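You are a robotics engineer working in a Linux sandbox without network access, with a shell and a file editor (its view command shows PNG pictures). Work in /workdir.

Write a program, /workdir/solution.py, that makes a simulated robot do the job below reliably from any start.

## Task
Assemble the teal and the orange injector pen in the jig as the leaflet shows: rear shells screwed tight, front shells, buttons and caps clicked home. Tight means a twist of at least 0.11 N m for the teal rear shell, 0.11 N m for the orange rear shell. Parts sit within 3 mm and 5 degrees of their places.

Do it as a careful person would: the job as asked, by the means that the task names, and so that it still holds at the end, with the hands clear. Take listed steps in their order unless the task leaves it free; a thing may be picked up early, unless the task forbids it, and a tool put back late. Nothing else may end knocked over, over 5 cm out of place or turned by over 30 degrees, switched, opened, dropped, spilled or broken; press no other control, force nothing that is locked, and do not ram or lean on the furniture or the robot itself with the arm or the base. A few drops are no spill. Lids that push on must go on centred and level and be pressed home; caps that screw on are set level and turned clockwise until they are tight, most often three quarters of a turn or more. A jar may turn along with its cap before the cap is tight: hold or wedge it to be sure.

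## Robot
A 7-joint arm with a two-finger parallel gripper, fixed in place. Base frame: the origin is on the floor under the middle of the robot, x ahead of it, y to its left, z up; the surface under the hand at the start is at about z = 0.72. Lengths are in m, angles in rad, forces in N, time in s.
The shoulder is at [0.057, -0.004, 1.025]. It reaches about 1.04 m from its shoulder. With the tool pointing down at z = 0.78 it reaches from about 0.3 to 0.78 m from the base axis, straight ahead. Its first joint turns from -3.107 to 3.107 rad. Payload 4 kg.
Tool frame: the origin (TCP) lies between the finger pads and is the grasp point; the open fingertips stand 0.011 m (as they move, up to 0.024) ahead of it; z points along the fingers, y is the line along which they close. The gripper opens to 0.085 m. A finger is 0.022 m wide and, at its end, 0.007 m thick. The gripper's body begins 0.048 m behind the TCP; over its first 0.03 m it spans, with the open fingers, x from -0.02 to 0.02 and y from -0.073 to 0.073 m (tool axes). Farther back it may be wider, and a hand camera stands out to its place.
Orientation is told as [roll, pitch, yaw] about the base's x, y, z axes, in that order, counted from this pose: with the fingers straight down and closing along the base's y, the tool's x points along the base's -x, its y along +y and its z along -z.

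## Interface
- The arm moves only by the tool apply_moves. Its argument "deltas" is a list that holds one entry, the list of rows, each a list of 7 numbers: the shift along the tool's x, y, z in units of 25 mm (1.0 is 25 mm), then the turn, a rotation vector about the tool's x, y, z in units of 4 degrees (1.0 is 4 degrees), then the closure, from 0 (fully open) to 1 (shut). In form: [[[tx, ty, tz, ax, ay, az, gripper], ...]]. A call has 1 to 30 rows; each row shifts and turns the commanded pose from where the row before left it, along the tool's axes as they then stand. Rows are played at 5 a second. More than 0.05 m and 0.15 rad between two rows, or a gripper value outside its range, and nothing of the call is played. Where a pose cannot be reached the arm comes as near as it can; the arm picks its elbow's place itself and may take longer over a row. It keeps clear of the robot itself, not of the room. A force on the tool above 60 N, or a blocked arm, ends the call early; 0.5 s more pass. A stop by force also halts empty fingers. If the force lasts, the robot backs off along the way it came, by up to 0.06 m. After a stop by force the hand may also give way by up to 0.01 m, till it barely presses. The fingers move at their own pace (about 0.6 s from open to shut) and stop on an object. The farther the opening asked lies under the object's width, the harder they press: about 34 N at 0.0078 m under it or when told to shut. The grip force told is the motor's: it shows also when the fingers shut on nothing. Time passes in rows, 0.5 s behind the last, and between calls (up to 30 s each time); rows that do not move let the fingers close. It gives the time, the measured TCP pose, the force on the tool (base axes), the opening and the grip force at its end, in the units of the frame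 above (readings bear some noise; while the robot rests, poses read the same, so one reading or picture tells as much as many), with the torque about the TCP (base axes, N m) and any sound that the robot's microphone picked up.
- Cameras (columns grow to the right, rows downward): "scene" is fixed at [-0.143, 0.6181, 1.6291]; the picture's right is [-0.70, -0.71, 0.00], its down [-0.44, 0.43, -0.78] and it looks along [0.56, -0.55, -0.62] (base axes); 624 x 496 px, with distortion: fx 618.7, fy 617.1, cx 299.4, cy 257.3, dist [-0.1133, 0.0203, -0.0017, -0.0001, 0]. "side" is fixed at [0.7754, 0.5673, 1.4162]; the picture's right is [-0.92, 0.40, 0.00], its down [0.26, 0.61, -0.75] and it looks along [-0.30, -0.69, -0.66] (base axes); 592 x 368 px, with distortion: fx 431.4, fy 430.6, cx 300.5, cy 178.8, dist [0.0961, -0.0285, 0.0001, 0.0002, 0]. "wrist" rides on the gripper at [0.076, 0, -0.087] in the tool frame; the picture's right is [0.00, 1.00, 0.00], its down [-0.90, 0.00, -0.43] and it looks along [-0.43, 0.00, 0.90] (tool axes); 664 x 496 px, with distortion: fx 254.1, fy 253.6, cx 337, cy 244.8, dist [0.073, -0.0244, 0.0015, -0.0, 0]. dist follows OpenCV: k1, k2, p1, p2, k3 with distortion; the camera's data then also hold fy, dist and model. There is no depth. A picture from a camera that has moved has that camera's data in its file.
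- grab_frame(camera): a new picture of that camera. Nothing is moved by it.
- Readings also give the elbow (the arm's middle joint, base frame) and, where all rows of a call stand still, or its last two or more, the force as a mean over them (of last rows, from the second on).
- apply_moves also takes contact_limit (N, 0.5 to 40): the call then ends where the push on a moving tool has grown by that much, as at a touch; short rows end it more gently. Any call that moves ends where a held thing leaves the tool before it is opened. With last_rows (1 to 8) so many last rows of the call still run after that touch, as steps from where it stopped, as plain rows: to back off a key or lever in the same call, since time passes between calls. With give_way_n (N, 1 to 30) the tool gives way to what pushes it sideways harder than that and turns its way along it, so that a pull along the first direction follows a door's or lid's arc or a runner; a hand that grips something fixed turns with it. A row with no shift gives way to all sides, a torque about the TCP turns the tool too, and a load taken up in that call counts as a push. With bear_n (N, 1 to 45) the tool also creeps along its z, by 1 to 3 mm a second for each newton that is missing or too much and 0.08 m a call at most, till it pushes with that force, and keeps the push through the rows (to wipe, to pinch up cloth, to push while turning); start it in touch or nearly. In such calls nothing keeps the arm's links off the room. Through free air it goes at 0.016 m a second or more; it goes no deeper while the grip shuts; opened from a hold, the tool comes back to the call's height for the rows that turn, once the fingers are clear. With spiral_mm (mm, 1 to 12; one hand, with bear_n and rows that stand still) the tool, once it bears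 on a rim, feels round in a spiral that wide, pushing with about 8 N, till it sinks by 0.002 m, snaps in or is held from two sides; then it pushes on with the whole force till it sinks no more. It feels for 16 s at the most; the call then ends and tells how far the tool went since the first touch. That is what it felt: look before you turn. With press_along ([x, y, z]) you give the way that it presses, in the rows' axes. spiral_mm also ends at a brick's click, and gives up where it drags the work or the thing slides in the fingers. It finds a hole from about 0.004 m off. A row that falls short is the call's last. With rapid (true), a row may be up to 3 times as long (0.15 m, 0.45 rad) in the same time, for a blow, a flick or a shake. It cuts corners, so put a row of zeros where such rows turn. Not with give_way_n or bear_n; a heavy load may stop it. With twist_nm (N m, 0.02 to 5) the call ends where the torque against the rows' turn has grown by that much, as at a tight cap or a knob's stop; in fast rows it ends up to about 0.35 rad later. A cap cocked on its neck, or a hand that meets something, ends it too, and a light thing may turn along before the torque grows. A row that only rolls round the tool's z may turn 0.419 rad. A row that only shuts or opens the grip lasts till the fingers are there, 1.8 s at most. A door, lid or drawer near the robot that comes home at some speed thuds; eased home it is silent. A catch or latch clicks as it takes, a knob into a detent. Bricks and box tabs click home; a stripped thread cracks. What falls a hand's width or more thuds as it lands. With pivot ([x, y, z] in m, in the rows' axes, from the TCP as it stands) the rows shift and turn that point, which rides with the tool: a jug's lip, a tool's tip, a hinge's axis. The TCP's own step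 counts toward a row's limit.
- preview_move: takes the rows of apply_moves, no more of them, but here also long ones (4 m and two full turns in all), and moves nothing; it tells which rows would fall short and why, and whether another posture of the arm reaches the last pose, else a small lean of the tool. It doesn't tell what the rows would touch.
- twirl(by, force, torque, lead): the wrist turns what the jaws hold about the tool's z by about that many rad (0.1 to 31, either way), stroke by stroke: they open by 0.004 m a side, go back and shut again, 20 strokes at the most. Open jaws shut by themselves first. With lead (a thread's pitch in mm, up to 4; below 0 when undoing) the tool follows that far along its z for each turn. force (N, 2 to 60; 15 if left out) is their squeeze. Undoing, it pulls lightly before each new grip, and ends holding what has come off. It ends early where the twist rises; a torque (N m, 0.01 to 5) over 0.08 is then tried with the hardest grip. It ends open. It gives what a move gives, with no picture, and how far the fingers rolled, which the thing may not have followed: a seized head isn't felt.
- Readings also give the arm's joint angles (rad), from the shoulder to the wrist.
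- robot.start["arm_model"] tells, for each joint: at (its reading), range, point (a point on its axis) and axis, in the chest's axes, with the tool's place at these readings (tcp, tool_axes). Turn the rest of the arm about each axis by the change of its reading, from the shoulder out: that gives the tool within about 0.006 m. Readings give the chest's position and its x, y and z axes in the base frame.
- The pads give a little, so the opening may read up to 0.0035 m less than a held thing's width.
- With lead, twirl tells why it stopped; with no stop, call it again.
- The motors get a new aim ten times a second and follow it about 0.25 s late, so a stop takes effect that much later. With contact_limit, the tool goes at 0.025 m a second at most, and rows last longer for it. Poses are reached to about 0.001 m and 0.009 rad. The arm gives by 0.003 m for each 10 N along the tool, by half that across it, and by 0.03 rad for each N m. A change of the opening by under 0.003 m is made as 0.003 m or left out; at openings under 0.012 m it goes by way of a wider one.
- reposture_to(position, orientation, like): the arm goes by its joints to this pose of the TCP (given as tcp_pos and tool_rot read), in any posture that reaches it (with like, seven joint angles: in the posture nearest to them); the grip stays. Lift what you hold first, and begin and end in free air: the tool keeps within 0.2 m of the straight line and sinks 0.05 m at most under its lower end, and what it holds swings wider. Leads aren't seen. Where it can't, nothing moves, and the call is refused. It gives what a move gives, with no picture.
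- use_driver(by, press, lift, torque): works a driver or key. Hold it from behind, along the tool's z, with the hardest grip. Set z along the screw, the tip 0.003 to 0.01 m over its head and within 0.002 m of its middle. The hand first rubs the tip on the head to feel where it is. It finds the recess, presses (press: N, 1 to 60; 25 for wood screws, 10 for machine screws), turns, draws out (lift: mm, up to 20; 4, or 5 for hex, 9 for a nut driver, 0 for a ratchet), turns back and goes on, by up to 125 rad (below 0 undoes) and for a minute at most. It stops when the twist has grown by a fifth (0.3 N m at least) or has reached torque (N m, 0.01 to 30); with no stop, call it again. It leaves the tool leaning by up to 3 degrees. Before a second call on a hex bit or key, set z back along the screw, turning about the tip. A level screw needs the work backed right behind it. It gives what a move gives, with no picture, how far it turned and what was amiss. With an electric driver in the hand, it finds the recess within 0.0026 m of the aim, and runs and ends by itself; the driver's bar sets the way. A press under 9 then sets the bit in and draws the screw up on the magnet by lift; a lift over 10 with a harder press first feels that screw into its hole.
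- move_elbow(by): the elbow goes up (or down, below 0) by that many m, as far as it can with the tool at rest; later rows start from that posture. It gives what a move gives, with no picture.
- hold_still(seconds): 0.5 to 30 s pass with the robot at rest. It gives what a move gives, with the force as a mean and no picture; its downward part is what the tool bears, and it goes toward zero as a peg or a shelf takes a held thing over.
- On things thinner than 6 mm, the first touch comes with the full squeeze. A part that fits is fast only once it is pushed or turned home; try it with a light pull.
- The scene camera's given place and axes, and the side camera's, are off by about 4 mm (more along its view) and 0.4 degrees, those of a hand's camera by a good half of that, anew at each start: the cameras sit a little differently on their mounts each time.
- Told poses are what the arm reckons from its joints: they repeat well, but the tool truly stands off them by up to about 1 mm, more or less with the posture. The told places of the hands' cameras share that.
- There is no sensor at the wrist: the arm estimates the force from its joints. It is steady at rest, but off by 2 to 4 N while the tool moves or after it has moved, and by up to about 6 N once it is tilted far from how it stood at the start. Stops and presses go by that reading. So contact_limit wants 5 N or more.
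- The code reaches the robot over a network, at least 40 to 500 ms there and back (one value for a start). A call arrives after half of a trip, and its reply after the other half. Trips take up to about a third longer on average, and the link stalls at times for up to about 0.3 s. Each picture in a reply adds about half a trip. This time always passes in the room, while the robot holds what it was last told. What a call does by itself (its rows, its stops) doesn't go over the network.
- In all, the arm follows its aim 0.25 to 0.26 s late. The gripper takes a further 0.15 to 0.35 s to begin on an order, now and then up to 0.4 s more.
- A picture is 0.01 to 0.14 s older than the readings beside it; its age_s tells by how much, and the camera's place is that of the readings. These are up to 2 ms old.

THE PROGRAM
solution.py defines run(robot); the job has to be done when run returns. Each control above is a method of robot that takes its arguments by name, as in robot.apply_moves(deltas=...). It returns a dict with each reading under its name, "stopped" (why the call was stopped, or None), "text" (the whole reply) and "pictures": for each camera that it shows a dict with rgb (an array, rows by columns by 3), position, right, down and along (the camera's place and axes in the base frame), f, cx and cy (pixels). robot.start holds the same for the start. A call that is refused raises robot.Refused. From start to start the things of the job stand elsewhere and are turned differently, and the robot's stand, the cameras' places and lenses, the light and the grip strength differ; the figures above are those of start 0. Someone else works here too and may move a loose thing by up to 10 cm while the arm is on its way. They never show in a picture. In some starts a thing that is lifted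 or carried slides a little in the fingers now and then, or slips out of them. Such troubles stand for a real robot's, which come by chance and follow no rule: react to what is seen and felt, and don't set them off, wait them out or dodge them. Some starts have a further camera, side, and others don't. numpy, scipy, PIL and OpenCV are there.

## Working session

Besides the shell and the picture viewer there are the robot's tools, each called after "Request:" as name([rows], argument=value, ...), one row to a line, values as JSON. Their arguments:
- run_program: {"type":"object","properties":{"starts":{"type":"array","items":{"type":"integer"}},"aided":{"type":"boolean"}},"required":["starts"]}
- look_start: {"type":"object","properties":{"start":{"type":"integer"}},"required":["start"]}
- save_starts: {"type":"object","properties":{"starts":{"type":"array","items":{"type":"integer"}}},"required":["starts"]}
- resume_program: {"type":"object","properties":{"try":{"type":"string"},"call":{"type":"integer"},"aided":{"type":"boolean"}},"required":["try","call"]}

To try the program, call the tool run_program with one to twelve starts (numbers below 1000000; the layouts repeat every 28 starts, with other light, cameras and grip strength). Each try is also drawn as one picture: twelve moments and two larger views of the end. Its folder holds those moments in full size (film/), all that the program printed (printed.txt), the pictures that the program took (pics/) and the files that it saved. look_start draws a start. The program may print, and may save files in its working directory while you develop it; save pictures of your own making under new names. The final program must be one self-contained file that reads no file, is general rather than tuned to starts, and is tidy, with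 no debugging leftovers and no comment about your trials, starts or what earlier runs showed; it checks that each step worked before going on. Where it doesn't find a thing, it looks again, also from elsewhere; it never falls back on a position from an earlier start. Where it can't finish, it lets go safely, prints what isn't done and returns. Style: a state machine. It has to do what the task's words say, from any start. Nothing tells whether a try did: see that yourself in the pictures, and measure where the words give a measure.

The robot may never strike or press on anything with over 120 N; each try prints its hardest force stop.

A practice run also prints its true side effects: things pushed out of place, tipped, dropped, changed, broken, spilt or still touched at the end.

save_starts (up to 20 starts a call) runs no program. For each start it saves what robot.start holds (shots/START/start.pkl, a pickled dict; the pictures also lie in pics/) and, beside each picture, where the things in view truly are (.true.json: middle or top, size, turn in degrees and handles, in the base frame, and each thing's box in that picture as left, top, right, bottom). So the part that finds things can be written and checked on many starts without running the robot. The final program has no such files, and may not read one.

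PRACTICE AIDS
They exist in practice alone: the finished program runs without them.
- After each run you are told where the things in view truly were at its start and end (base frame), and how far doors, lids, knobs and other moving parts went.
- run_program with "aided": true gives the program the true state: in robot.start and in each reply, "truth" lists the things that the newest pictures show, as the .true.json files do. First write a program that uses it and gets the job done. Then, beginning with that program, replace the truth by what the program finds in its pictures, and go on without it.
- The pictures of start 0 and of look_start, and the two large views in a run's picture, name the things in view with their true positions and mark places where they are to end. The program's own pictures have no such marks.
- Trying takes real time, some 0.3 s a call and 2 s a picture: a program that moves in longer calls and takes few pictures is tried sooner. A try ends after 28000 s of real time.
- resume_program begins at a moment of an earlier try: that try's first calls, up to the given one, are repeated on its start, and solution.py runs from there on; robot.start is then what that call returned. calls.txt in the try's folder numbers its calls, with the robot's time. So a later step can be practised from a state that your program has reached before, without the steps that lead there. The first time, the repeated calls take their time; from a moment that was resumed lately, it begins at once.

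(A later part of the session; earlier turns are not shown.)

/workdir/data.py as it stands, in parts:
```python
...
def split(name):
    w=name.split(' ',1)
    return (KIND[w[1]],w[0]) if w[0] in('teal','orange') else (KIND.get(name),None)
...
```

```bash
cd /workdir && d=runs/040_start319859; sed -n 60,98p $d/calls.txt | tr '\n' ';'; ls $d/pics/*.png | sed 's/.*\///' | awk -F_ '$1>=60 && $1<=100' | tr '\n' ' '; python3 - <<'E'
import glob,re,cv2,numpy as np
fs=[f for f in sorted(glob.glob('/workdir/runs/040_start319859/pics/*_wrist.png')) if 70<=int(f.split('/')[-1][:3])<=97]
ims=[]
for f in fs[-9:]:
    im=cv2.resize(cv2.imread(f),None,fx=0.7,fy=0.7,interpolation=cv2.INTER_AREA); cv2.putText(im,f.split('/')[-1][:3],(5,20),0,0.7,(0,0,255),2); ims.append(im)
while len(ims)%3: ims.append(ims[0]*0)
cv2.imwrite('/workdir/v/s319859.png',np.vstack([np.hstack(ims[i:i+3]) for i in range(0,len(ims),3)]))
E
```

```text
60 151.1 s apply_moves;61 151.3 s grab_frame;62 153.7 s apply_moves;63 155.1 s apply_moves;64 156.4 s apply_moves;65 160.5 s apply_moves;66 160.7 s grab_frame;67 162.8 s apply_moves;68 163.1 s grab_frame;69 164.7 s apply_moves;70 167.0 s apply_moves;71 168.5 s apply_moves;72 169.9 s apply_moves;73 172.8 s apply_moves;74 173.0 s grab_frame;75 176.2 s apply_moves;76 178.2 s apply_moves;77 178.4 s grab_frame;78 180.4 s apply_moves;79 180.6 s grab_frame;80 182.8 s apply_moves;81 184.1 s apply_moves;82 185.4 s apply_moves;83 190.7 s apply_moves;84 190.9 s grab_frame;85 192.9 s apply_moves;86 193.1 s grab_frame;87 194.9 s apply_moves;88 197.1 s apply_moves;89 198.5 s apply_moves;90 199.8 s apply_moves;91 202.3 s apply_moves;92 202.7 s grab_frame;93 207.2 s apply_moves;94 207.5 s grab_frame;95 208.9 s apply_moves;96 213.7 s apply_moves;97 215.3 s reposture_to;98 217.1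 s apply_moves;060_wrist.png 063_wrist.png 065_wrist.png 069_wrist.png 071_wrist.png 074_wrist.png 076_wrist.png 082_wrist.png 084_wrist.png 091_wrist.png 094_wrist.png 097_wrist.png 
```

View /workdir/v/s319859.png

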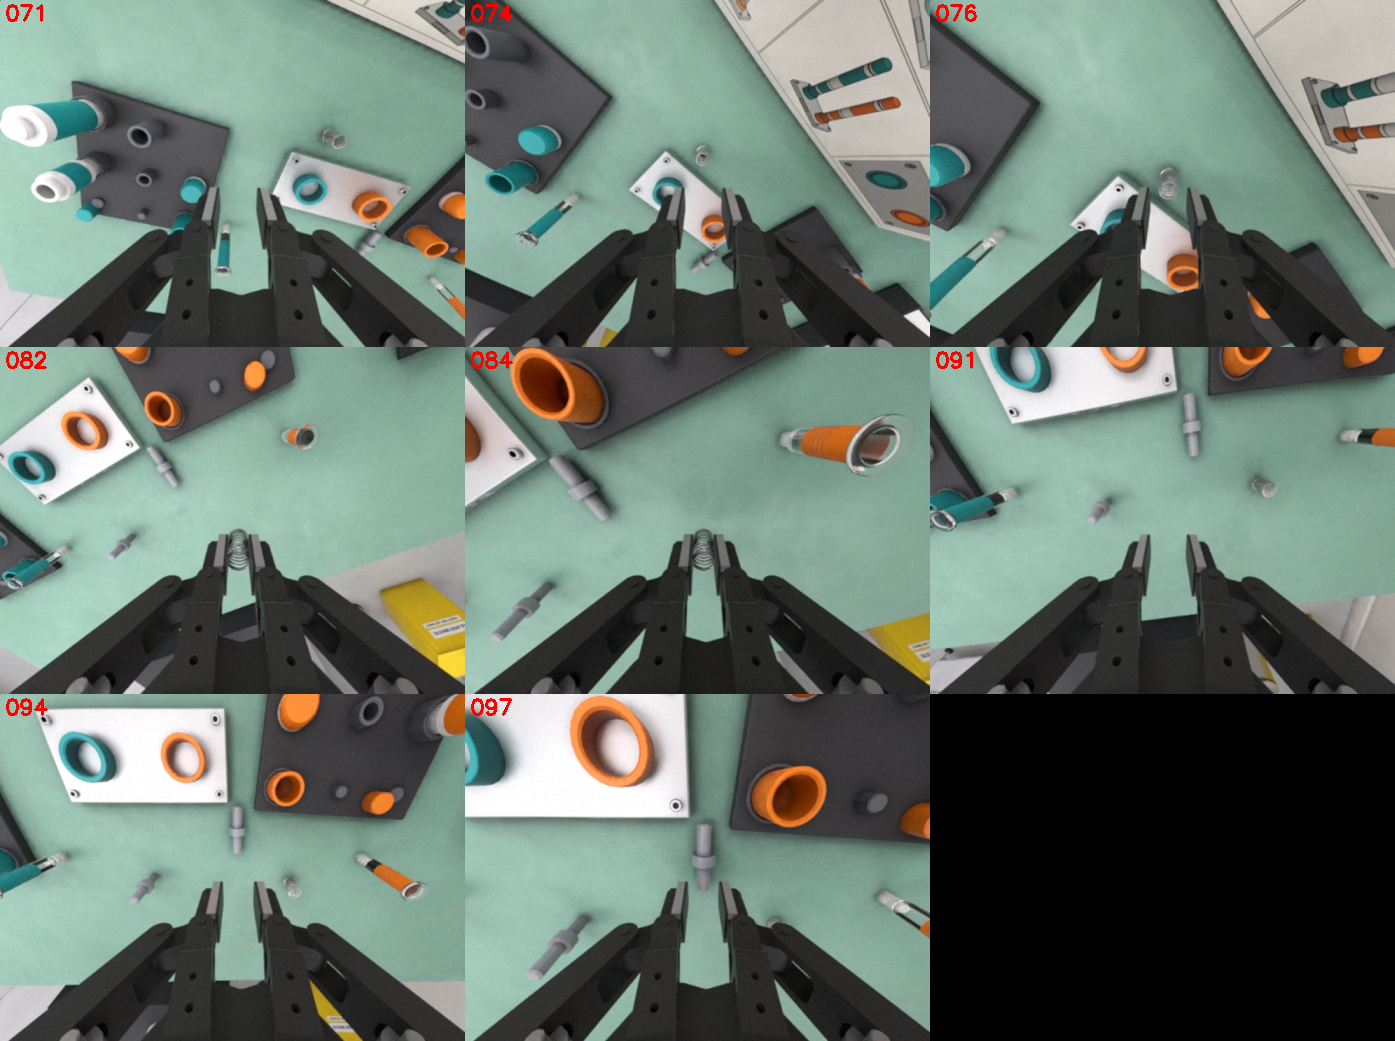

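```bash
cd /workdir && python3 - <<'E'
import glob,re,cv2,numpy as np
fs=[f for f in sorted(glob.glob('/workdir/runs/040_start319859/pics/*_wrist.png')) if 98<=int(f.split('/')[-1][:3])<=140]
ims=[]
for f in fs[:6]:
    im=cv2.resize(cv2.imread(f),None,fx=0.7,fy=0.7,interpolation=cv2.INTER_AREA); cv2.putText(im,f.split('/')[-1][:3],(5,20),0,0.7,(0,0,255),2); ims.append(im)
while len(ims)%3: ims.append(ims[0]*0)
cv2.imwrite('/workdir/v/s319859.png',np.vstack([np.hstack(ims[i:i+3]) for i in range(0,len(ims),3)]))
E
```

```text
(no output)
```

View /workdir/v/s319859.png

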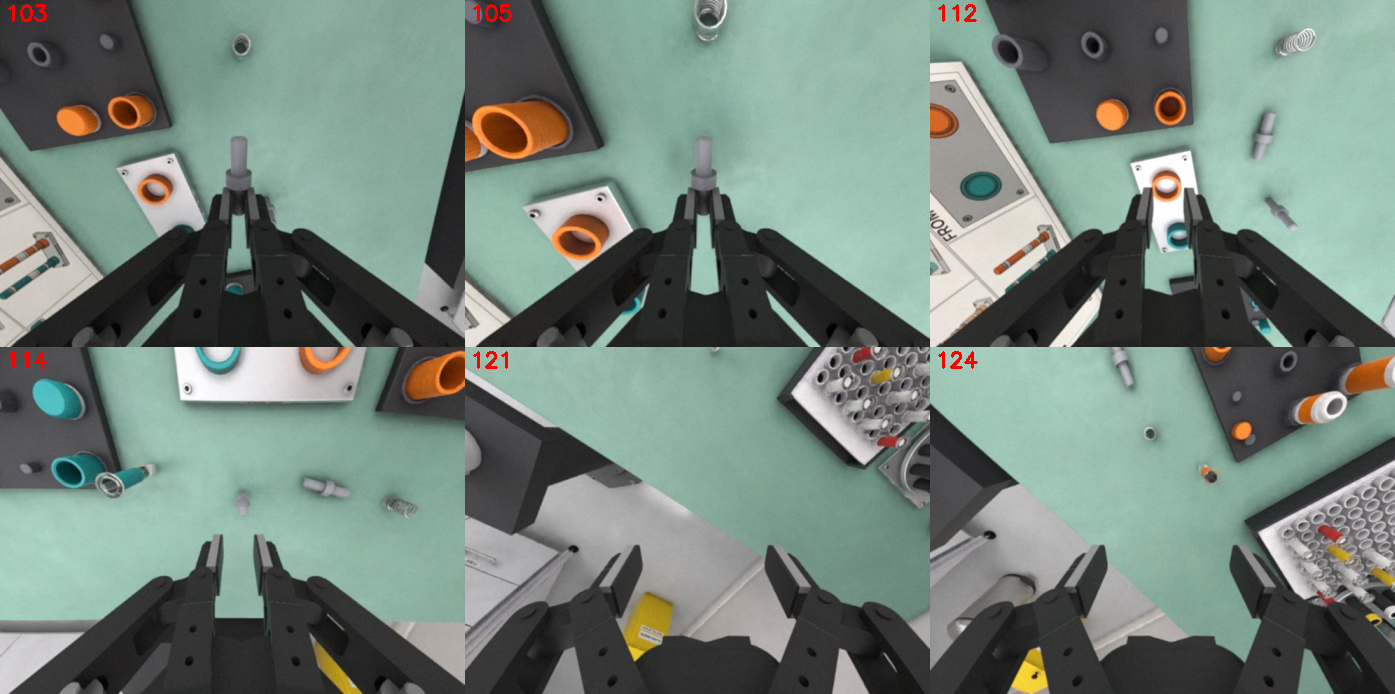

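Request:
run_program(starts=[737456,613005,665915,849578,884469,893875,761016,972562])

```text
start 737456: the program ran to its end; ended at 899 s after 442 calls; force stops 0; side effects: none; picture: runs/041_start737456/film.png
truly, at the start (base frame, m): teal nose cap middle [0.544, 0.343, 0.748], turned -89.0 degrees; teal labelled syringe middle [0.783, 0.423, 0.761], turned -56.0 degrees; plunger rod middle [0.626, 0.131, 0.761], turned -137.0 degrees; drive spring middle [0.716, 0.185, 0.737], turned -102.0 degrees; orange nose cap middle [0.542, -0.075, 0.748], turned -55.0 degrees; orange labelled syringe middle [0.515, 0.199, 0.761], turned -113.0 degrees; plunger rod middle [0.685, 0.005, 0.749], turned 99.0 degrees; drive spring middle [0.65, 0.208, 0.749], turned 7.0 degrees; teal front shell middle [0.603, 0.464, 0.767], turned -89.0 degrees; teal rear shell middle [0.665, 0.465, 0.774], turned -89.0 degrees; teal trigger button middle [0.558, 0.454, 0.74], turned 153.0 degrees; teal safety cap middle [0.606, 0.344, 0.743], turned -89.0 degrees; orange front shell middle [0.662, -0.137, 0.767], turned -55.0 degrees; orange rear shell middle [0.699, -0.112, 0.775], turned -136.0 degrees; orange trigger button middle [0.611, -0.172, 0.74], turned -55.0 degrees; orange safety cap middle [0.592, -0.039, 0.743], turned -55.0 degrees
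truly, at the end (base frame, m): teal nose cap middle [0.624, 0.191, 0.748], turned -151.0 degrees; teal labelled syringe middle [0.624, 0.19, 0.78], turned -67.0 degrees; plunger rod middle [0.625, 0.1, 0.832], turned -111.0 degrees; drive spring middle [0.625, 0.191, 0.853], turned 35.0 degrees; orange nose cap middle [0.625, 0.1, 0.748], turned -81.0 degrees; orange labelled syringe middle [0.625, 0.1, 0.78], turned -126.0 degrees; plunger rod middle [0.624, 0.19, 0.832], turned -19.0 degrees; drive spring middle [0.627, 0.101, 0.853], turned 39.0 degrees; teal front shell middle [0.624, 0.191, 0.771], turned -154.0 degrees; teal rear shell middle [0.624, 0.191, 0.84], turned -152.0 degrees; teal trigger button middle [0.558, 0.454, 0.74], turned 153.0 degrees; teal safety cap middle [0.606, 0.344, 0.743], turned -89.0 degrees; orange front shell middle [0.625, 0.1, 0.771], turned -64.0 degrees; orange rear shell middle [0.7, -0.112, 0.775], turned -144.0 degrees; orange trigger button middle [0.606, -0.162, 0.74], turned -61.0 degrees; orange safety cap middle [0.603, -0.027, 0.743], turned -61.0 degrees
Setback in state lift: the orange rear shell is stuck fast
Setback in state lift: the orange rear shell is stuck fast
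Not done: rear shell of the orange pen, trigger button of the teal pen, trigger button of the orange pen, safety cap of the teal pen, safety cap of the orange pen

start 613005: the program ran to its end; ended at 975 s after 546 calls; force stops 0; side effects: none; picture: runs/041_start613005/film.png
truly, at the start (base frame, m): teal nose cap middle [0.526, 0.055, 0.748], turned -78.0 degrees; teal labelled syringe middle [0.494, 0.261, 0.761], turned 20.0 degrees; plunger rod middle [0.746, 0.136, 0.749], turned -75.0 degrees; drive spring middle [0.76, 0.284, 0.737], turned -81.0 degrees; orange nose cap middle [0.591, -0.184, 0.748], turned -106.0 degrees; orange labelled syringe middle [0.597, -0.104, 0.773], turned -4.0 degrees; plunger rod middle [0.647, -0.035, 0.761], turned 128.0 degrees; drive spring middle [0.488, -0.307, 0.737], turned -149.0 degrees; teal front shell middle [0.562, 0.185, 0.767], turned -78.0 degrees; teal rear shell middle [0.623, 0.198, 0.774], turned -78.0 degrees; teal trigger button middle [0.501, 0.172, 0.74], turned -78.0 degrees; teal safety cap middle [0.587, 0.068, 0.743], turned -78.0 degrees; orange front shell middle [0.618, -0.317, 0.767], turned -106.0 degrees; orange rear shell middle [0.677, -0.334, 0.774], turned -106.0 degrees; orange trigger button middle [0.558, -0.3, 0.74], turned -106.0 degrees; orange safety cap middle [0.65, -0.201, 0.743], turned -106.0 degrees
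truly, at the end (base frame, m): teal nose cap middle [0.625, -0.01, 0.748], turned -135.0 degrees; teal labelled syringe middle [0.625, -0.01, 0.78], turned -58.0 degrees; plunger rod middle [0.626, -0.1, 0.832], turned -156.0 degrees; drive spring middle [0.626, -0.01, 0.853], turned -151.0 degrees; orange nose cap middle [0.625, -0.1, 0.748], turned -145.0 degrees; orange labelled syringe middle [0.626, -0.1, 0.78], turned -45.0 degrees; plunger rod middle [0.625, -0.01, 0.832], turned 81.0 degrees; drive spring middle [0.626, -0.101, 0.853], turned -141.0 degrees; teal front shell middle [0.625, -0.01, 0.771], turned -147.0 degrees; teal rear shell middle [0.625, -0.01, 0.84], turned 170.0 degrees; teal trigger button middle [0.625, -0.01, 0.883], turned -97.0 degrees; teal safety cap middle [0.625, -0.01, 0.886], turned -115.0 degrees; orange front shell middle [0.625, -0.1, 0.771], turned -135.0 degrees; orange rear shell middle [0.625, -0.1, 0.84], turned -137.0 degrees; orange trigger button middle [0.625, -0.1, 0.883], turned -87.0 degrees; orange safety cap middle [0.625, -0.1, 0.886], turned -128.0 degrees
Both pens are assembled.

start 665915: the program ran to its end; ended at 1026 s after 522 calls; force stops 0; side effects: none; picture: runs/041_start665915/film.png
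truly, at the start (base frame, m): teal nose cap middle [0.582, 0.218, 0.748], turned -92.0 degrees; teal labelled syringe middle [0.771, 0.264, 0.761], turned 133.0 degrees; plunger rod middle [0.791, 0.326, 0.749], turned 140.0 degrees; drive spring middle [0.496, 0.213, 0.737], turned -35.0 degrees; orange nose cap middle [0.598, -0.115, 0.748], turned -89.0 degrees; orange labelled syringe middle [0.679, 0.027, 0.761], turned 78.0 degrees; plunger rod middle [0.519, 0.041, 0.749], turned -65.0 degrees; drive spring middle [0.65, 0.077, 0.749], turned -98.0 degrees; teal front shell middle [0.648, 0.335, 0.767], turned -92.0 degrees; teal rear shell middle [0.71, 0.333, 0.774], turned -92.0 degrees; teal trigger button middle [0.586, 0.338, 0.74], turned -92.0 degrees; teal safety cap middle [0.644, 0.215, 0.743], turned -92.0 degrees; orange front shell middle [0.662, -0.234, 0.767], turned -89.0 degrees; orange rear shell middle [0.724, -0.233, 0.774], turned -89.0 degrees; orange trigger button middle [0.6, -0.235, 0.74], turned -89.0 degrees; orange safety cap middle [0.643, -0.096, 0.743], turned -109.0 degrees
truly, at the end (base frame, m): teal nose cap middle [0.626, 0.09, 0.748], turned -149.0 degrees; teal labelled syringe middle [0.626, 0.09, 0.78], turned 78.0 degrees; plunger rod middle [0.625, -0.001, 0.832], turned 62.0 degrees; drive spring middle [0.626, 0.0, 0.853], turned -84.0 degrees; orange nose cap middle [0.625, 0.0, 0.748], turned -88.0 degrees; orange labelled syringe middle [0.625, -0.001, 0.78], turned 27.0 degrees; plunger rod middle [0.626, 0.09, 0.832], turned -103.0 degrees; drive spring middle [0.626, 0.09, 0.853], turned -93.0 degrees; teal front shell middle [0.626, 0.09, 0.771], turned -155.0 degrees; teal rear shell middle [0.626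, 0.09, 0.84], turned -153.0 degrees; teal trigger button middle [0.626, 0.09, 0.883], turned -114.0 degrees; teal safety cap middle [0.626, 0.09, 0.886], turned -72.0 degrees; orange front shell middle [0.625, 0.0, 0.771], turned -125.0 degrees; orange rear shell middle [0.625, 0.0, 0.84], turned -127.0 degrees; orange trigger button middle [0.625, 0.0, 0.883], turned -68.0 degrees; orange safety cap middle [0.625, 0.0, 0.886], turned -54.0 degrees
Both pens are assembled.

start 849578: the program ran to its end; ended at 950 s after 492 calls; force stops 0; side effects: none; picture: runs/041_start849578/film.png
truly, at the start (base frame, m): teal nose cap middle [0.506, 0.18, 0.748], turned -89.0 degrees; teal labelled syringe middle [0.724, 0.14, 0.761], turned 161.0 degrees; plunger rod middle [0.579, 0.407, 0.749], turned -108.0 degrees; drive spring middle [0.614, 0.216, 0.749], turned 135.0 degrees; orange nose cap middle [0.556, -0.129, 0.748], turned -93.0 degrees; orange labelled syringe middle [0.528, 0.02, 0.761], turned -115.0 degrees; plunger rod middle [0.796, -0.145, 0.749], turned -135.0 degrees; drive spring middle [0.548, 0.08, 0.737], turned 81.0 degrees; teal front shell middle [0.566, 0.3, 0.767], turned -89.0 degrees; teal rear shell middle [0.628, 0.301, 0.774], turned -89.0 degrees; teal trigger button middle [0.504, 0.3, 0.74], turned -89.0 degrees; teal safety cap middle [0.568, 0.18, 0.743], turned -89.0 degrees; orange front shell middle [0.611, -0.253, 0.767], turned -93.0 degrees; orange rear shell middle [0.673, -0.256, 0.774], turned -93.0 degrees; orange trigger button middle [0.549, -0.249, 0.74], turned -93.0 degrees; orange safety cap middle [0.618, -0.133, 0.743], turned -93.0 degrees
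truly, at the end (base frame, m): teal nose cap middle [0.675, 0.091, 0.748], turned -145.0 degrees; teal labelled syringe middle [0.675, 0.09, 0.78], turned 38.0 degrees; plunger rod middle [0.675, 0.001, 0.832], turned 173.0 degrees; drive spring middle [0.676, 0.001, 0.853], turned 56.0 degrees; orange nose cap middle [0.675, 0.001, 0.748], turned -124.0 degrees; orange labelled syringe middle [0.674, 0.001, 0.78], turned -162.0 degrees; plunger rod middle [0.675, 0.09, 0.832], turned -164.0 degrees; drive spring middle [0.675, 0.09, 0.853], turned 65.0 degrees; teal front shell middle [0.675, 0.091, 0.771], turned -154.0 degrees; teal rear shell middle [0.675, 0.091, 0.84], turned -152.0 degrees; teal trigger button middle [0.675, 0.091, 0.883], turned -97.0 degrees; teal safety cap middle [0.675, 0.091, 0.886], turned -68.0 degrees; orange front shell middle [0.675, 0.001, 0.771], turned -115.0 degrees; orange rear shell middle [0.675, 0.001, 0.84], turned -131.0 degrees; orange trigger button middle [0.675, 0.001, 0.883], turned -39.0 degrees; orange safety cap middle [0.675, 0.001, 0.886], turned -51.0 degrees
Both pens are assembled.

start 884469: the program ran to its end; ended at 925 s after 507 calls; force stops 0; side effects: none; picture: runs/041_start884469/film.png
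truly, at the start (base frame, m): teal nose cap middle [0.496, 0.246, 0.748], turned -112.0 degrees; teal labelled syringe middle [0.602, 0.182, 0.773], turned 47.0 degrees; plunger rod middle [0.599, 0.04, 0.749], turned -125.0 degrees; drive spring middle [0.804, 0.356, 0.737], turned -64.0 degrees; orange nose cap middle [0.638, -0.137, 0.748], turned -66.0 degrees; orange labelled syringe middle [0.757, -0.11, 0.773], turned 122.0 degrees; plunger rod middle [0.759, 0.003, 0.749], turned 89.0 degrees; drive spring middle [0.55, -0.26, 0.737], turned -95.0 degrees; teal front shell middle [0.598, 0.334, 0.767], turned -112.0 degrees; teal rear shell middle [0.655, 0.311, 0.774], turned -112.0 degrees; teal trigger button middle [0.551, 0.372, 0.74], turned 160.0 degrees; teal safety cap middle [0.553, 0.223, 0.743], turned -112.0 degrees; orange front shell middle [0.743, -0.221, 0.767], turned -66.0 degrees; orange rear shell middle [0.8, -0.196, 0.774], turned -66.0 degrees; orange trigger button middle [0.687, -0.246, 0.74], turned -66.0 degrees; orange safety cap middle [0.694, -0.112, 0.743], turned -66.0 degrees
truly, at the end (base frame, m): teal nose cap middle [0.675, 0.09, 0.748], turned -37.0 degrees; teal labelled syringe middle [0.675, 0.09, 0.78], turned 131.0 degrees; plunger rod middle [0.675, 0.09, 0.832], turned -29.0 degrees; drive spring middle [0.675, 0.091, 0.853], turned -32.0 degrees; orange nose cap middle [0.675, 0.0, 0.748], turned -101.0 degrees; orange labelled syringe middle [0.675, -0.001, 0.78], turned 83.0 degrees; plunger rod middle [0.675, 0.0, 0.832], turned 72.0 degrees; drive spring middle [0.676, -0.001, 0.853], turned -117.0 degrees; teal front shell middle [0.675, 0.09, 0.771], turned -26.0 degrees; teal rear shell middle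 [0.675, 0.09, 0.84], turned -36.0 degrees; teal trigger button middle [0.675, 0.09, 0.883], turned 117.0 degrees; teal safety cap middle [0.675, 0.09, 0.886], turned -97.0 degrees; orange front shell middle [0.675, 0.0, 0.771], turned -97.0 degrees; orange rear shell middle [0.675, 0.0, 0.84], turned -130.0 degrees; orange trigger button middle [0.675, 0.0, 0.883], turned -16.0 degrees; orange safety cap middle [0.675, 0.0, 0.886], turned -27.0 degrees
Both pens are assembled.

start 893875: the program ran to its end; ended at 917 s after 525 calls; force stops 0; side effects: none; picture: runs/041_start893875/film.png
truly, at the start (base frame, m): teal nose cap middle [0.648, 0.21, 0.748], turned -99.0 degrees; teal labelled syringe middle [0.58, 0.105, 0.761], turned 26.0 degrees; plunger rod middle [0.578, 0.058, 0.749], turned -20.0 degrees; drive spring middle [0.568, 0.365, 0.737], turned -5.0 degrees; orange nose cap middle [0.652, -0.098, 0.748], turned -95.0 degrees; orange labelled syringe middle [0.799, -0.119, 0.773], turned 173.0 degrees; plunger rod middle [0.707, -0.283, 0.749], turned -115.0 degrees; drive spring middle [0.67, 0.087, 0.749], turned -102.0 degrees; teal front shell middle [0.727, 0.319, 0.767], turned -99.0 degrees; teal rear shell middle [0.788, 0.31, 0.774], turned -99.0 degrees; teal trigger button middle [0.665, 0.328, 0.74], turned -99.0 degrees; teal safety cap middle [0.709, 0.2, 0.743], turned -99.0 degrees; orange front shell middle [0.704, -0.223, 0.767], turned -95.0 degrees; orange rear shell middle [0.765, -0.228, 0.774], turned -95.0 degrees; orange trigger button middle [0.642, -0.218, 0.74], turned -95.0 degrees; orange safety cap middle [0.714, -0.103, 0.743], turned -95.0 degrees
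truly, at the end (base frame, m): teal nose cap middle [0.676, 0.091, 0.748], turned -152.0 degrees; teal labelled syringe middle [0.676, 0.091, 0.78], turned -19.0 degrees; plunger rod middle [0.676, 0.091, 0.832], turned -61.0 degrees; drive spring middle [0.676, 0.001, 0.853], turned -57.0 degrees; orange nose cap middle [0.675, 0.001, 0.748], turned -61.0 degrees; orange labelled syringe middle [0.676, 0.001, 0.78], turned 132.0 degrees; plunger rod middle [0.676, 0.001, 0.832], turned -143.0 degrees; drive spring middle [0.675, 0.091, 0.853], turned -114.0 degrees; teal front shell middle [0.676, 0.091, 0.771], turned -158.0 degrees; teal rear shell middle [0.676, 0.091, 0.84], turned -155.0 degrees; teal trigger button middle [0.676, 0.091, 0.883], turned -117.0 degrees; teal safety cap middle [0.676, 0.091, 0.886], turned -76.0 degrees; orange front shell middle [0.675, 0.001, 0.771], turned -127.0 degrees; orange rear shell middle [0.675, 0.001, 0.84], turned -128.0 degrees; orange trigger button middle [0.675, 0.001, 0.883], turned -76.0 degrees; orange safety cap middle [0.675, 0.001, 0.886], turned -41.0 degrees
Both pens are assembled.

start 761016: the program ran to its end; ended at 1127 s after 535 calls; force stops 0; side effects: none; picture: runs/041_start761016/film.png
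truly, at the start (base frame, m): teal nose cap middle [0.556, 0.176, 0.748], turned -92.0 degrees; teal labelled syringe middle [0.489, 0.317, 0.761], turned 144.0 degrees; plunger rod middle [0.605, 0.008, 0.761], turned 3.0 degrees; drive spring middle [0.772, 0.199, 0.737], turned 42.0 degrees; orange nose cap middle [0.526, -0.139, 0.748], turned -116.0 degrees; orange labelled syringe middle [0.575, 0.072, 0.761], turned -109.0 degrees; plunger rod middle [0.472, -0.205, 0.761], turned 67.0 degrees; drive spring middle [0.556, -0.021, 0.737], turned 71.0 degrees; teal front shell middle [0.623, 0.293, 0.767], turned -92.0 degrees; teal rear shell middle [0.685, 0.291, 0.774], turned -92.0 degrees; teal trigger button middle [0.553, 0.313, 0.74], turned -47.0 degrees; teal safety cap middle [0.618, 0.174, 0.743], turned -92.0 degrees; orange front shell middle [0.529, -0.274, 0.767], turned -116.0 degrees; orange rear shell middle [0.585, -0.302, 0.774], turned -116.0 degrees; orange trigger button middle [0.474, -0.247, 0.74], turned -116.0 degrees; orange safety cap middle [0.582, -0.167, 0.743], turned -116.0 degrees
truly, at the end (base frame, m): teal nose cap middle [0.625, 0.04, 0.748], turned 167.0 degrees; teal labelled syringe middle [0.625, 0.04, 0.78], turned 72.0 degrees; plunger rod middle [0.625, 0.04, 0.832], turned -38.0 degrees; drive spring middle [0.625, -0.051, 0.853], turned -19.0 degrees; orange nose cap middle [0.625, -0.05, 0.748], turned -101.0 degrees; orange labelled syringe middle [0.626, -0.05, 0.78], turned 167.0 degrees; plunger rod middle [0.626, -0.051, 0.832], turned 75.0 degrees; drive spring middle [0.624, 0.039, 0.853], turned 63.0 degrees; teal front shell middle [0.625, 0.04, 0.771], turned -142.0 degrees; teal rear shell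 middle [0.625, 0.04, 0.84], turned -155.0 degrees; teal trigger button middle [0.625, 0.04, 0.883], turned -147.0 degrees; teal safety cap middle [0.625, 0.04, 0.886], turned -74.0 degrees; orange front shell middle [0.625, -0.05, 0.771], turned -104.0 degrees; orange rear shell middle [0.625, -0.05, 0.84], turned -165.0 degrees; orange trigger button middle [0.625, -0.05, 0.883], turned -108.0 degrees; orange safety cap middle [0.625, -0.05, 0.886], turned -135.0 degrees
Both pens are assembled.

start 972562: the program ran to its end; ended at 971 s after 525 calls; force stops 0; side effects: none; picture: runs/041_start972562/film.png
truly, at the start (base frame, m): teal nose cap middle [0.545, 0.149, 0.748], turned -77.0 degrees; teal labelled syringe middle [0.74, -0.012, 0.761], turned -84.0 degrees; plunger rod middle [0.715, 0.395, 0.749], turned -139.0 degrees; drive spring middle [0.774, 0.099, 0.737], turned 96.0 degrees; orange nose cap middle [0.633, -0.08, 0.748], turned -100.0 degrees; orange labelled syringe middle [0.736, 0.121, 0.761], turned -177.0 degrees; plunger rod middle [0.68, -0.287, 0.749], turned 46.0 degrees; drive spring middle [0.577, 0.08, 0.737], turned -13.0 degrees; teal front shell middle [0.579, 0.28, 0.767], turned -77.0 degrees; teal rear shell middle [0.64, 0.293, 0.774], turned -77.0 degrees; teal trigger button middle [0.519, 0.266, 0.74], turned -77.0 degrees; teal safety cap middle [0.605, 0.163, 0.743], turned -77.0 degrees; orange front shell middle [0.674, -0.209, 0.767], turned -100.0 degrees; orange rear shell middle [0.735, -0.219, 0.774], turned -100.0 degrees; orange trigger button middle [0.601, -0.211, 0.74], turned 130.0 degrees; orange safety cap middle [0.694, -0.09, 0.743], turned -100.0 degrees
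truly, at the end (base frame, m): teal nose cap middle [0.675, 0.09, 0.748], turned -140.0 degrees; teal labelled syringe middle [0.675, 0.09, 0.78], turned -84.0 degrees; plunger rod middle [0.675, 0.09, 0.832], turned 147.0 degrees; drive spring middle [0.675, 0.001, 0.853], turned -49.0 degrees; orange nose cap middle [0.675, 0.0, 0.748], turned -149.0 degrees; orange labelled syringe middle [0.676, 0.0, 0.78], turned 3.0 degrees; plunger rod middle [0.676, 0.0, 0.832], turned -73.0 degrees; drive spring middle [0.675, 0.09, 0.853], turned -66.0 degrees; teal front shell middle [0.675, 0.09, 0.771], turned -149.0 degrees; teal rear shell middle [0.675, 0.09, 0.84], turned -149.0 degrees; teal trigger button middle [0.675, 0.09, 0.883], turned -97.0 degrees; teal safety cap middle [0.675, 0.09, 0.887], turned -55.0 degrees; orange front shell middle [0.675, 0.0, 0.771], turned -129.0 degrees; orange rear shell middle [0.675, 0.0, 0.84], turned -130.0 degrees; orange trigger button middle [0.675, 0.0, 0.883], turned 104.0 degrees; orange safety cap middle [0.676, 0.0, 0.887], turned -47.0 degrees
Both pens are assembled.
```

Request:
run_program(starts=[916158,252233,591735,302772,611514,636150,895355,769380])

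```text
start 916158: the program ran to its end; ended at 1039 s after 551 calls; force stops 0; side effects: none; picture: runs/042_start916158/film.png
truly, at the start (base frame, m): teal nose cap middle [0.491, 0.26, 0.748], turned -80.0 degrees; teal labelled syringe middle [0.651, 0.152, 0.761], turned -139.0 degrees; plunger rod middle [0.447, 0.046, 0.749], turned 30.0 degrees; drive spring middle [0.598, 0.2, 0.728], turned -172.0 degrees; orange nose cap middle [0.456, -0.099, 0.748], turned -78.0 degrees; orange labelled syringe middle [0.684, -0.26, 0.761], turned -142.0 degrees; plunger rod middle [0.514, 0.174, 0.749], turned -24.0 degrees; drive spring middle [0.57, 0.08, 0.749], turned -8.0 degrees; teal front shell middle [0.531, 0.389, 0.767], turned -80.0 degrees; teal rear shell middle [0.592, 0.4, 0.774], turned -80.0 degrees; teal trigger button middle [0.47, 0.378, 0.74], turned -80.0 degrees; teal safety cap middle [0.552, 0.271, 0.743], turned -80.0 degrees; orange front shell middle [0.542, -0.204, 0.767], turned -78.0 degrees; orange rear shell middle [0.602, -0.191, 0.774], turned -78.0 degrees; orange trigger button middle [0.482, -0.199, 0.74], turned 66.0 degrees; orange safety cap middle [0.517, -0.086, 0.743], turned -78.0 degrees
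truly, at the end (base frame, m): teal nose cap middle [0.575, 0.14, 0.748], turned -143.0 degrees; teal labelled syringe middle [0.575, 0.14, 0.78], turned 126.0 degrees; plunger rod middle [0.575, 0.14, 0.832], turned -15.0 degrees; drive spring middle [0.575, 0.05, 0.853], turned 24.0 degrees; orange nose cap middle [0.575, 0.05, 0.748], turned -105.0 degrees; orange labelled syringe middle [0.575, 0.051, 0.78], turned 141.0 degrees; plunger rod middle [0.575, 0.051, 0.832], turned -80.0 degrees; drive spring middle [0.575, 0.139, 0.853], turned -41.0 degrees; teal front shell middle [0.575, 0.14, 0.771], turned -152.0 degrees; teal rear shell middle [0.575, 0.14, 0.84], turned -167.0 degrees; teal trigger button middle [0.575, 0.14, 0.883], turned -75.0 degrees; teal safety cap middle [0.575, 0.14, 0.886], turned -77.0 degrees; orange front shell middle [0.575, 0.05, 0.771], turned -97.0 degrees; orange rear shell middle [0.575, 0.05, 0.84], turned -100.0 degrees; orange trigger button middle [0.575, 0.05, 0.883], turned 153.0 degrees; orange safety cap middle [0.575, 0.05, 0.886], turned -19.0 degrees
Both pens are assembled.

start 252233: the program ran to its end; ended at 940 s after 492 calls; force stops 0; side effects: none; picture: runs/042_start252233/film.png
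truly, at the start (base frame, m): teal nose cap middle [0.487, 0.277, 0.748], turned -92.0 degrees; teal labelled syringe middle [0.714, 0.12, 0.761], turned 39.0 degrees; plunger rod middle [0.537, 0.111, 0.749], turned 109.0 degrees; drive spring middle [0.791, 0.366, 0.737], turned -64.0 degrees; orange nose cap middle [0.566, -0.078, 0.748], turned -97.0 degrees; orange labelled syringe middle [0.647, -0.013, 0.761], turned 94.0 degrees; plunger rod middle [0.777, 0.05, 0.749], turned 40.0 degrees; drive spring middle [0.763, 0.124, 0.737], turned -78.0 degrees; teal front shell middle [0.552, 0.395, 0.767], turned -92.0 degrees; teal rear shell middle [0.614, 0.393, 0.774], turned -92.0 degrees; teal trigger button middle [0.49, 0.397, 0.74], turned -92.0 degrees; teal safety cap middle [0.549, 0.275, 0.743], turned -92.0 degrees; orange front shell middle [0.613, -0.204, 0.767], turned -97.0 degrees; orange rear shell middle [0.674, -0.212, 0.774], turned -97.0 degrees; orange trigger button middle [0.551, -0.197, 0.74], turned -97.0 degrees; orange safety cap middle [0.628, -0.085, 0.743], turned -97.0 degrees
truly, at the end (base frame, m): teal nose cap middle [0.625, 0.141, 0.748], turned -155.0 degrees; teal labelled syringe middle [0.626, 0.141, 0.78], turned -63.0 degrees; plunger rod middle [0.626, 0.141, 0.832], turned 63.0 degrees; drive spring middle [0.625, 0.05, 0.853], turned -149.0 degrees; orange nose cap middle [0.625, 0.05, 0.748], turned -163.0 degrees; orange labelled syringe middle [0.625, 0.051, 0.78], turned 52.0 degrees; plunger rod middle [0.625, 0.051, 0.832], turned 142.0 degrees; drive spring middle [0.625, 0.142, 0.853], turned -61.0 degrees; teal front shell middle [0.625, 0.141, 0.771], turned -161.0 degrees; teal rear shell middle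 [0.625, 0.141, 0.84], turned -157.0 degrees; teal trigger button middle [0.625, 0.141, 0.883], turned -103.0 degrees; teal safety cap middle [0.625, 0.141, 0.886], turned -90.0 degrees; orange front shell middle [0.625, 0.05, 0.771], turned -122.0 degrees; orange rear shell middle [0.625, 0.05, 0.84], turned -123.0 degrees; orange trigger button middle [0.625, 0.05, 0.883], turned -58.0 degrees; orange safety cap middle [0.625, 0.05, 0.886], turned -70.0 degrees
Both pens are assembled.

start 591735: the program ran to its end; ended at 1091 s after 636 calls; force stops 0; side effects: none; picture: runs/042_start591735/film.png
truly, at the start (base frame, m): teal nose cap middle [0.572, 0.12, 0.748], turned -58.0 degrees; teal labelled syringe middle [0.678, -0.044, 0.773], turned -35.0 degrees; plunger rod middle [0.721, -0.042, 0.749], turned 156.0 degrees; drive spring middle [0.823, 0.149, 0.737], turned -147.0 degrees; orange nose cap middle [0.614, -0.165, 0.748], turned -73.0 degrees; orange labelled syringe middle [0.55, -0.228, 0.761], turned -176.0 degrees; plunger rod middle [0.68, 0.047, 0.761], turned 70.0 degrees; drive spring middle [0.626, -0.36, 0.737], turned -168.0 degrees; teal front shell middle [0.56, 0.254, 0.767], turned -58.0 degrees; teal rear shell middle [0.613, 0.287, 0.774], turned -58.0 degrees; teal trigger button middle [0.509, 0.203, 0.74], turned -122.0 degrees; teal safety cap middle [0.625, 0.153, 0.743], turned -58.0 degrees; orange front shell middle [0.707, -0.262, 0.767], turned -73.0 degrees; orange rear shell middle [0.767, -0.245, 0.774], turned -73.0 degrees; orange trigger button middle [0.629, -0.266, 0.74], turned 6.0 degrees; orange safety cap middle [0.673, -0.147, 0.743], turned -73.0 degrees
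truly, at the end (base frame, m): teal nose cap middle [0.675, 0.041, 0.748], turned -116.0 degrees; teal labelled syringe middle [0.675, 0.041, 0.78], turned -91.0 degrees; plunger rod middle [0.676, -0.05, 0.832], turned 106.0 degrees; drive spring middle [0.675, 0.04, 0.853], turned 163.0 degrees; orange nose cap middle [0.675, -0.05, 0.748], turned -112.0 degrees; orange labelled syringe middle [0.676, -0.05, 0.78], turned 153.0 degrees; plunger rod middle [0.675, 0.041, 0.832], turned 27.0 degrees; drive spring middle [0.676, -0.051, 0.853], turned -11.0 degrees; teal front shell middle [0.675, 0.041, 0.771], turned -122.0 degrees; teal rear shell middle [0.675, 0.041, 0.84], turned -84.0 degrees; teal trigger button middle [0.675, 0.041, 0.883], turned 160.0 degrees; teal safety cap middle [0.675, 0.04, 0.887], turned -53.0 degrees; orange front shell middle [0.675, -0.05, 0.771], turned -107.0 degrees; orange rear shell middle [0.675, -0.05, 0.84], turned -103.0 degrees; orange trigger button middle [0.675, -0.05, 0.883], turned 55.0 degrees; orange safety cap middle [0.675, -0.05, 0.886], turned -80.0 degrees
Setback in state carry: the arm was stopped (stopped in row 3: the held thing left the tool; the commanded pose is now the measured one)
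Both pens are assembled.

start 302772: the program ran to its end; ended at 945 s after 518 calls; force stops 0; side effects: none; picture: runs/042_start302772/film.png
truly, at the start (base frame, m): teal nose cap middle [0.491, 0.277, 0.748], turned -99.0 degrees; teal labelled syringe middle [0.547, 0.15, 0.761], turned -114.0 degrees; plunger rod middle [0.723, 0.126, 0.749], turned 101.0 degrees; drive spring middle [0.767, 0.171, 0.737], turned -153.0 degrees; orange nose cap middle [0.62, -0.048, 0.748], turned -91.0 degrees; orange labelled syringe middle [0.771, 0.113, 0.761], turned 148.0 degrees; plunger rod middle [0.693, -0.232, 0.749], turned -134.0 degrees; drive spring middle [0.631, -0.228, 0.737], turned 32.0 degrees; teal front shell middle [0.57, 0.386, 0.767], turned -99.0 degrees; teal rear shell middle [0.631, 0.377, 0.774], turned -99.0 degrees; teal trigger button middle [0.496, 0.41, 0.74], turned 129.0 degrees; teal safety cap middle [0.552, 0.268, 0.743], turned -99.0 degrees; orange front shell middle [0.68, -0.169, 0.767], turned -91.0 degrees; orange rear shell middle [0.742, -0.17, 0.774], turned -91.0 degrees; orange trigger button middle [0.618, -0.168, 0.74], turned -91.0 degrees; orange safety cap middle [0.682, -0.049, 0.743], turned -91.0 degrees
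truly, at the end (base frame, m): teal nose cap middle [0.675, 0.14, 0.748], turned -169.0 degrees; teal labelled syringe middle [0.675, 0.141, 0.78], turned -168.0 degrees; plunger rod middle [0.676, 0.141, 0.832], turned -97.0 degrees; drive spring middle [0.676, 0.141, 0.853], turned -55.0 degrees; orange nose cap middle [0.675, 0.051, 0.748], turned -178.0 degrees; orange labelled syringe middle [0.675, 0.05, 0.78], turned 32.0 degrees; plunger rod middle [0.675, 0.05, 0.832], turned -178.0 degrees; drive spring middle [0.676, 0.05, 0.853], turned -55.0 degrees; teal front shell middle [0.675, 0.14, 0.771], turned -172.0 degrees; teal rear shell middle [0.675, 0.14, 0.84], turned -168.0 degrees; teal trigger button middle [0.675, 0.14, 0.883], turned -4.0 degrees; teal safety cap middle [0.675, 0.14, 0.886], turned -98.0 degrees; orange front shell middle [0.675, 0.051, 0.771], turned -123.0 degrees; orange rear shell middle [0.675, 0.051, 0.84], turned -125.0 degrees; orange trigger button middle [0.675, 0.051, 0.883], turned -57.0 degrees; orange safety cap middle [0.675, 0.051, 0.886], turned -53.0 degrees
Both pens are assembled.

start 611514: the program ran to its end; ended at 864 s after 486 calls; force stops 0; side effects: none; picture: runs/042_start611514/film.png
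truly, at the start (base frame, m): teal nose cap middle [0.606, 0.243, 0.748], turned -102.0 degrees; teal labelled syringe middle [0.506, 0.202, 0.761], turned 41.0 degrees; plunger rod middle [0.66, 0.416, 0.749], turned -80.0 degrees; drive spring middle [0.507, 0.303, 0.737], turned -151.0 degrees; orange nose cap middle [0.567, -0.054, 0.748], turned -93.0 degrees; orange labelled syringe middle [0.504, -0.135, 0.761], turned 45.0 degrees; plunger rod middle [0.758, -0.187, 0.749], turned 68.0 degrees; drive spring middle [0.483, -0.203, 0.737], turned -83.0 degrees; teal front shell middle [0.691, 0.348, 0.767], turned -102.0 degrees; teal rear shell middle [0.752, 0.335, 0.774], turned -102.0 degrees; teal trigger button middle [0.63, 0.361, 0.74], turned -102.0 degrees; teal safety cap middle [0.666, 0.23, 0.743], turned -102.0 degrees; orange front shell middle [0.623, -0.177, 0.767], turned -93.0 degrees; orange rear shell middle [0.685, -0.18, 0.774], turned -93.0 degrees; orange trigger button middle [0.579, -0.169, 0.74], turned 157.0 degrees; orange safety cap middle [0.629, -0.057, 0.743], turned -93.0 degrees
truly, at the end (base frame, m): teal nose cap middle [0.625, 0.14, 0.748], turned -158.0 degrees; teal labelled syringe middle [0.626, 0.14, 0.78], turned -13.0 degrees; plunger rod middle [0.626, 0.14, 0.832], turned -144.0 degrees; drive spring middle [0.626, 0.139, 0.853], turned 161.0 degrees; orange nose cap middle [0.625, 0.051, 0.748], turned -124.0 degrees; orange labelled syringe middle [0.625, 0.05, 0.78], turned 23.0 degrees; plunger rod middle [0.625, 0.05, 0.832], turned 44.0 degrees; drive spring middle [0.624, 0.05, 0.853], turned -68.0 degrees; teal front shell middle [0.625, 0.14, 0.771], turned -162.0 degrees; teal rear shell middle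 [0.625, 0.14, 0.84], turned -158.0 degrees; teal trigger button middle [0.625, 0.14, 0.883], turned -89.0 degrees; teal safety cap middle [0.625, 0.14, 0.886], turned -93.0 degrees; orange front shell middle [0.625, 0.051, 0.771], turned -114.0 degrees; orange rear shell middle [0.625, 0.051, 0.84], turned -70.0 degrees; orange trigger button middle [0.625, 0.051, 0.883], turned 164.0 degrees; orange safety cap middle [0.625, 0.051, 0.886], turned -67.0 degrees
Both pens are assembled.

start 636150: the program ran to its end; ended at 978 s after 521 calls; force stops 0; side effects: none; picture: runs/042_start636150/film.png
truly, at the start (base frame, m): teal nose cap middle [0.501, 0.208, 0.748], turned -92.0 degrees; teal labelled syringe middle [0.642, 0.143, 0.761], turned -107.0 degrees; plunger rod middle [0.604, 0.009, 0.761], turned -46.0 degrees; drive spring middle [0.656, 0.103, 0.737], turned -155.0 degrees; orange nose cap middle [0.566, -0.136, 0.748], turned -103.0 degrees; orange labelled syringe middle [0.542, -0.064, 0.761], turned -71.0 degrees; plunger rod middle [0.456, -0.003, 0.749], turned 111.0 degrees; drive spring middle [0.463, 0.121, 0.737], turned 44.0 degrees; teal front shell middle [0.566, 0.326, 0.767], turned -92.0 degrees; teal rear shell middle [0.628, 0.325, 0.774], turned -92.0 degrees; teal trigger button middle [0.504, 0.328, 0.74], turned -92.0 degrees; teal safety cap middle [0.563, 0.206, 0.743], turned -92.0 degrees; orange front shell middle [0.6, -0.267, 0.767], turned -103.0 degrees; orange rear shell middle [0.66, -0.28, 0.774], turned -103.0 degrees; orange trigger button middle [0.54, -0.253, 0.74], turned -103.0 degrees; orange safety cap middle [0.627, -0.15, 0.743], turned -103.0 degrees
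truly, at the end (base frame, m): teal nose cap middle [0.575, 0.09, 0.748], turned -148.0 degrees; teal labelled syringe middle [0.575, 0.091, 0.78], turned 146.0 degrees; plunger rod middle [0.576, -0.001, 0.832], turned -87.0 degrees; drive spring middle [0.577, 0.09, 0.853], turned -58.0 degrees; orange nose cap middle [0.575, 0.0, 0.748], turned -114.0 degrees; orange labelled syringe middle [0.576, -0.001, 0.78], turned -105.0 degrees; plunger rod middle [0.576, 0.09, 0.832], turned 80.0 degrees; drive spring middle [0.575, -0.001, 0.853], turned 6.0 degrees; teal front shell middle [0.575, 0.09, 0.771], turned -155.0 degrees; teal rear shell middle [0.575, 0.09, 0.84], turned -152.0 degrees; teal trigger button middle [0.575, 0.09, 0.883], turned -98.0 degrees; teal safety cap middle [0.575, 0.09, 0.886], turned -72.0 degrees; orange front shell middle [0.575, 0.0, 0.771], turned -105.0 degrees; orange rear shell middle [0.575, 0.0, 0.84], turned -76.0 degrees; orange trigger button middle [0.575, 0.0, 0.883], turned -92.0 degrees; orange safety cap middle [0.575, 0.0, 0.886], turned -59.0 degrees
Both pens are assembled.

start 895355: the program ran to its end; ended at 936 s after 522 calls; force stops 0; side effects: none; picture: runs/042_start895355/film.png
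truly, at the start (base frame, m): teal nose cap middle [0.55, 0.29, 0.748], turned -94.0 degrees; teal labelled syringe middle [0.426, 0.153, 0.761], turned -86.0 degrees; plunger rod middle [0.474, 0.384, 0.749], turned 156.0 degrees; drive spring middle [0.643, 0.193, 0.737], turned -30.0 degrees; orange nose cap middle [0.469, -0.01, 0.748], turned -88.0 degrees; orange labelled syringe middle [0.467, -0.086, 0.773], turned -166.0 degrees; plunger rod middle [0.565, 0.049, 0.749], turned -76.0 degrees; drive spring middle [0.506, -0.083, 0.749], turned -28.0 degrees; teal front shell middle [0.62, 0.405, 0.767], turned -94.0 degrees; teal rear shell middle [0.682, 0.401, 0.774], turned -94.0 degrees; teal trigger button middle [0.558, 0.41, 0.74], turned -94.0 degrees; teal safety cap middle [0.611, 0.286, 0.743], turned -94.0 degrees; orange front shell middle [0.536, -0.127, 0.767], turned -88.0 degrees; orange rear shell middle [0.598, -0.125, 0.774], turned -88.0 degrees; orange trigger button middle [0.474, -0.13, 0.74], turned -88.0 degrees; orange safety cap middle [0.531, -0.008, 0.743], turned -88.0 degrees
truly, at the end (base frame, m): teal nose cap middle [0.575, 0.191, 0.748], turned -148.0 degrees; teal labelled syringe middle [0.575, 0.191, 0.78], turned -131.0 degrees; plunger rod middle [0.575, 0.192, 0.832], turned 92.0 degrees; drive spring middle [0.575, 0.191, 0.853], turned -117.0 degrees; orange nose cap middle [0.575, 0.1, 0.748], turned 144.0 degrees; orange labelled syringe middle [0.575, 0.1, 0.78], turned 164.0 degrees; plunger rod middle [0.575, 0.1, 0.832], turned -120.0 degrees; drive spring middle [0.575, 0.1, 0.853], turned -45.0 degrees; teal front shell middle [0.575, 0.191, 0.771], turned -153.0 degrees; teal rear shell middle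 [0.575, 0.191, 0.84], turned -119.0 degrees; teal trigger button middle [0.575, 0.191, 0.883], turned -97.0 degrees; teal safety cap middle [0.575, 0.191, 0.886], turned -101.0 degrees; orange front shell middle [0.575, 0.1, 0.771], turned -114.0 degrees; orange rear shell middle [0.575, 0.101, 0.84], turned -86.0 degrees; orange trigger button middle [0.575, 0.101, 0.883], turned -63.0 degrees; orange safety cap middle [0.575, 0.101, 0.886], turned -61.0 degrees
Both pens are assembled.

start 769380: the program ran to its end; ended at 1141 s after 545 calls; force stops 0; side effects: none; picture: runs/042_start769380/film.png
truly, at the start (base frame, m): teal nose cap middle [0.65, 0.286, 0.748], turned -99.0 degrees; teal labelled syringe middle [0.858, 0.258, 0.761], turned -108.0 degrees; plunger rod middle [0.583, 0.22, 0.749], turned -146.0 degrees; drive spring middle [0.586, 0.395, 0.737], turned -73.0 degrees; orange nose cap middle [0.598, -0.112, 0.748], turned -75.0 degrees; orange labelled syringe middle [0.728, 0.108, 0.773], turned -177.0 degrees; plunger rod middle [0.647, 0.072, 0.749], turned 64.0 degrees; drive spring middle [0.784, 0.179, 0.737], turned -36.0 degrees; teal front shell middle [0.73, 0.395, 0.767], turned -99.0 degrees; teal rear shell middle [0.791, 0.386, 0.774], turned -99.0 degrees; teal trigger button middle [0.668, 0.405, 0.74], turned -99.0 degrees; teal safety cap middle [0.711, 0.277, 0.743], turned -99.0 degrees; orange front shell middle [0.689, -0.212, 0.767], turned -75.0 degrees; orange rear shell middle [0.749, -0.196, 0.774], turned -75.0 degrees; orange trigger button middle [0.608, -0.222, 0.74], turned 131.0 degrees; orange safety cap middle [0.658, -0.096, 0.743], turned -75.0 degrees
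truly, at the end (base frame, m): teal nose cap middle [0.725, 0.14, 0.748], turned -161.0 degrees; teal labelled syringe middle [0.726, 0.14, 0.78], turned -175.0 degrees; plunger rod middle [0.726, 0.05, 0.832], turned 156.0 degrees; drive spring middle [0.726, 0.05, 0.853], turned -116.0 degrees; orange nose cap middle [0.725, 0.05, 0.748], turned -101.0 degrees; orange labelled syringe middle [0.726, 0.05, 0.78], turned 137.0 degrees; plunger rod middle [0.726, 0.14, 0.832], turned 23.0 degrees; drive spring middle [0.727, 0.14, 0.853], turned -8.0 degrees; teal front shell middle [0.725, 0.14, 0.771], turned -166.0 degrees; teal rear shell middle [0.725, 0.14, 0.84], turned -159.0 degrees; teal trigger button middle [0.725, 0.14, 0.883], turned -90.0 degrees; teal safety cap middle [0.725, 0.14, 0.886], turned -80.0 degrees; orange front shell middle [0.725, 0.05, 0.771], turned -95.0 degrees; orange rear shell middle [0.725, 0.05, 0.84], turned -98.0 degrees; orange trigger button middle [0.725, 0.05, 0.883], turned 155.0 degrees; orange safety cap middle [0.725, 0.05, 0.886], turned -48.0 degrees
Both pens are assembled.
```

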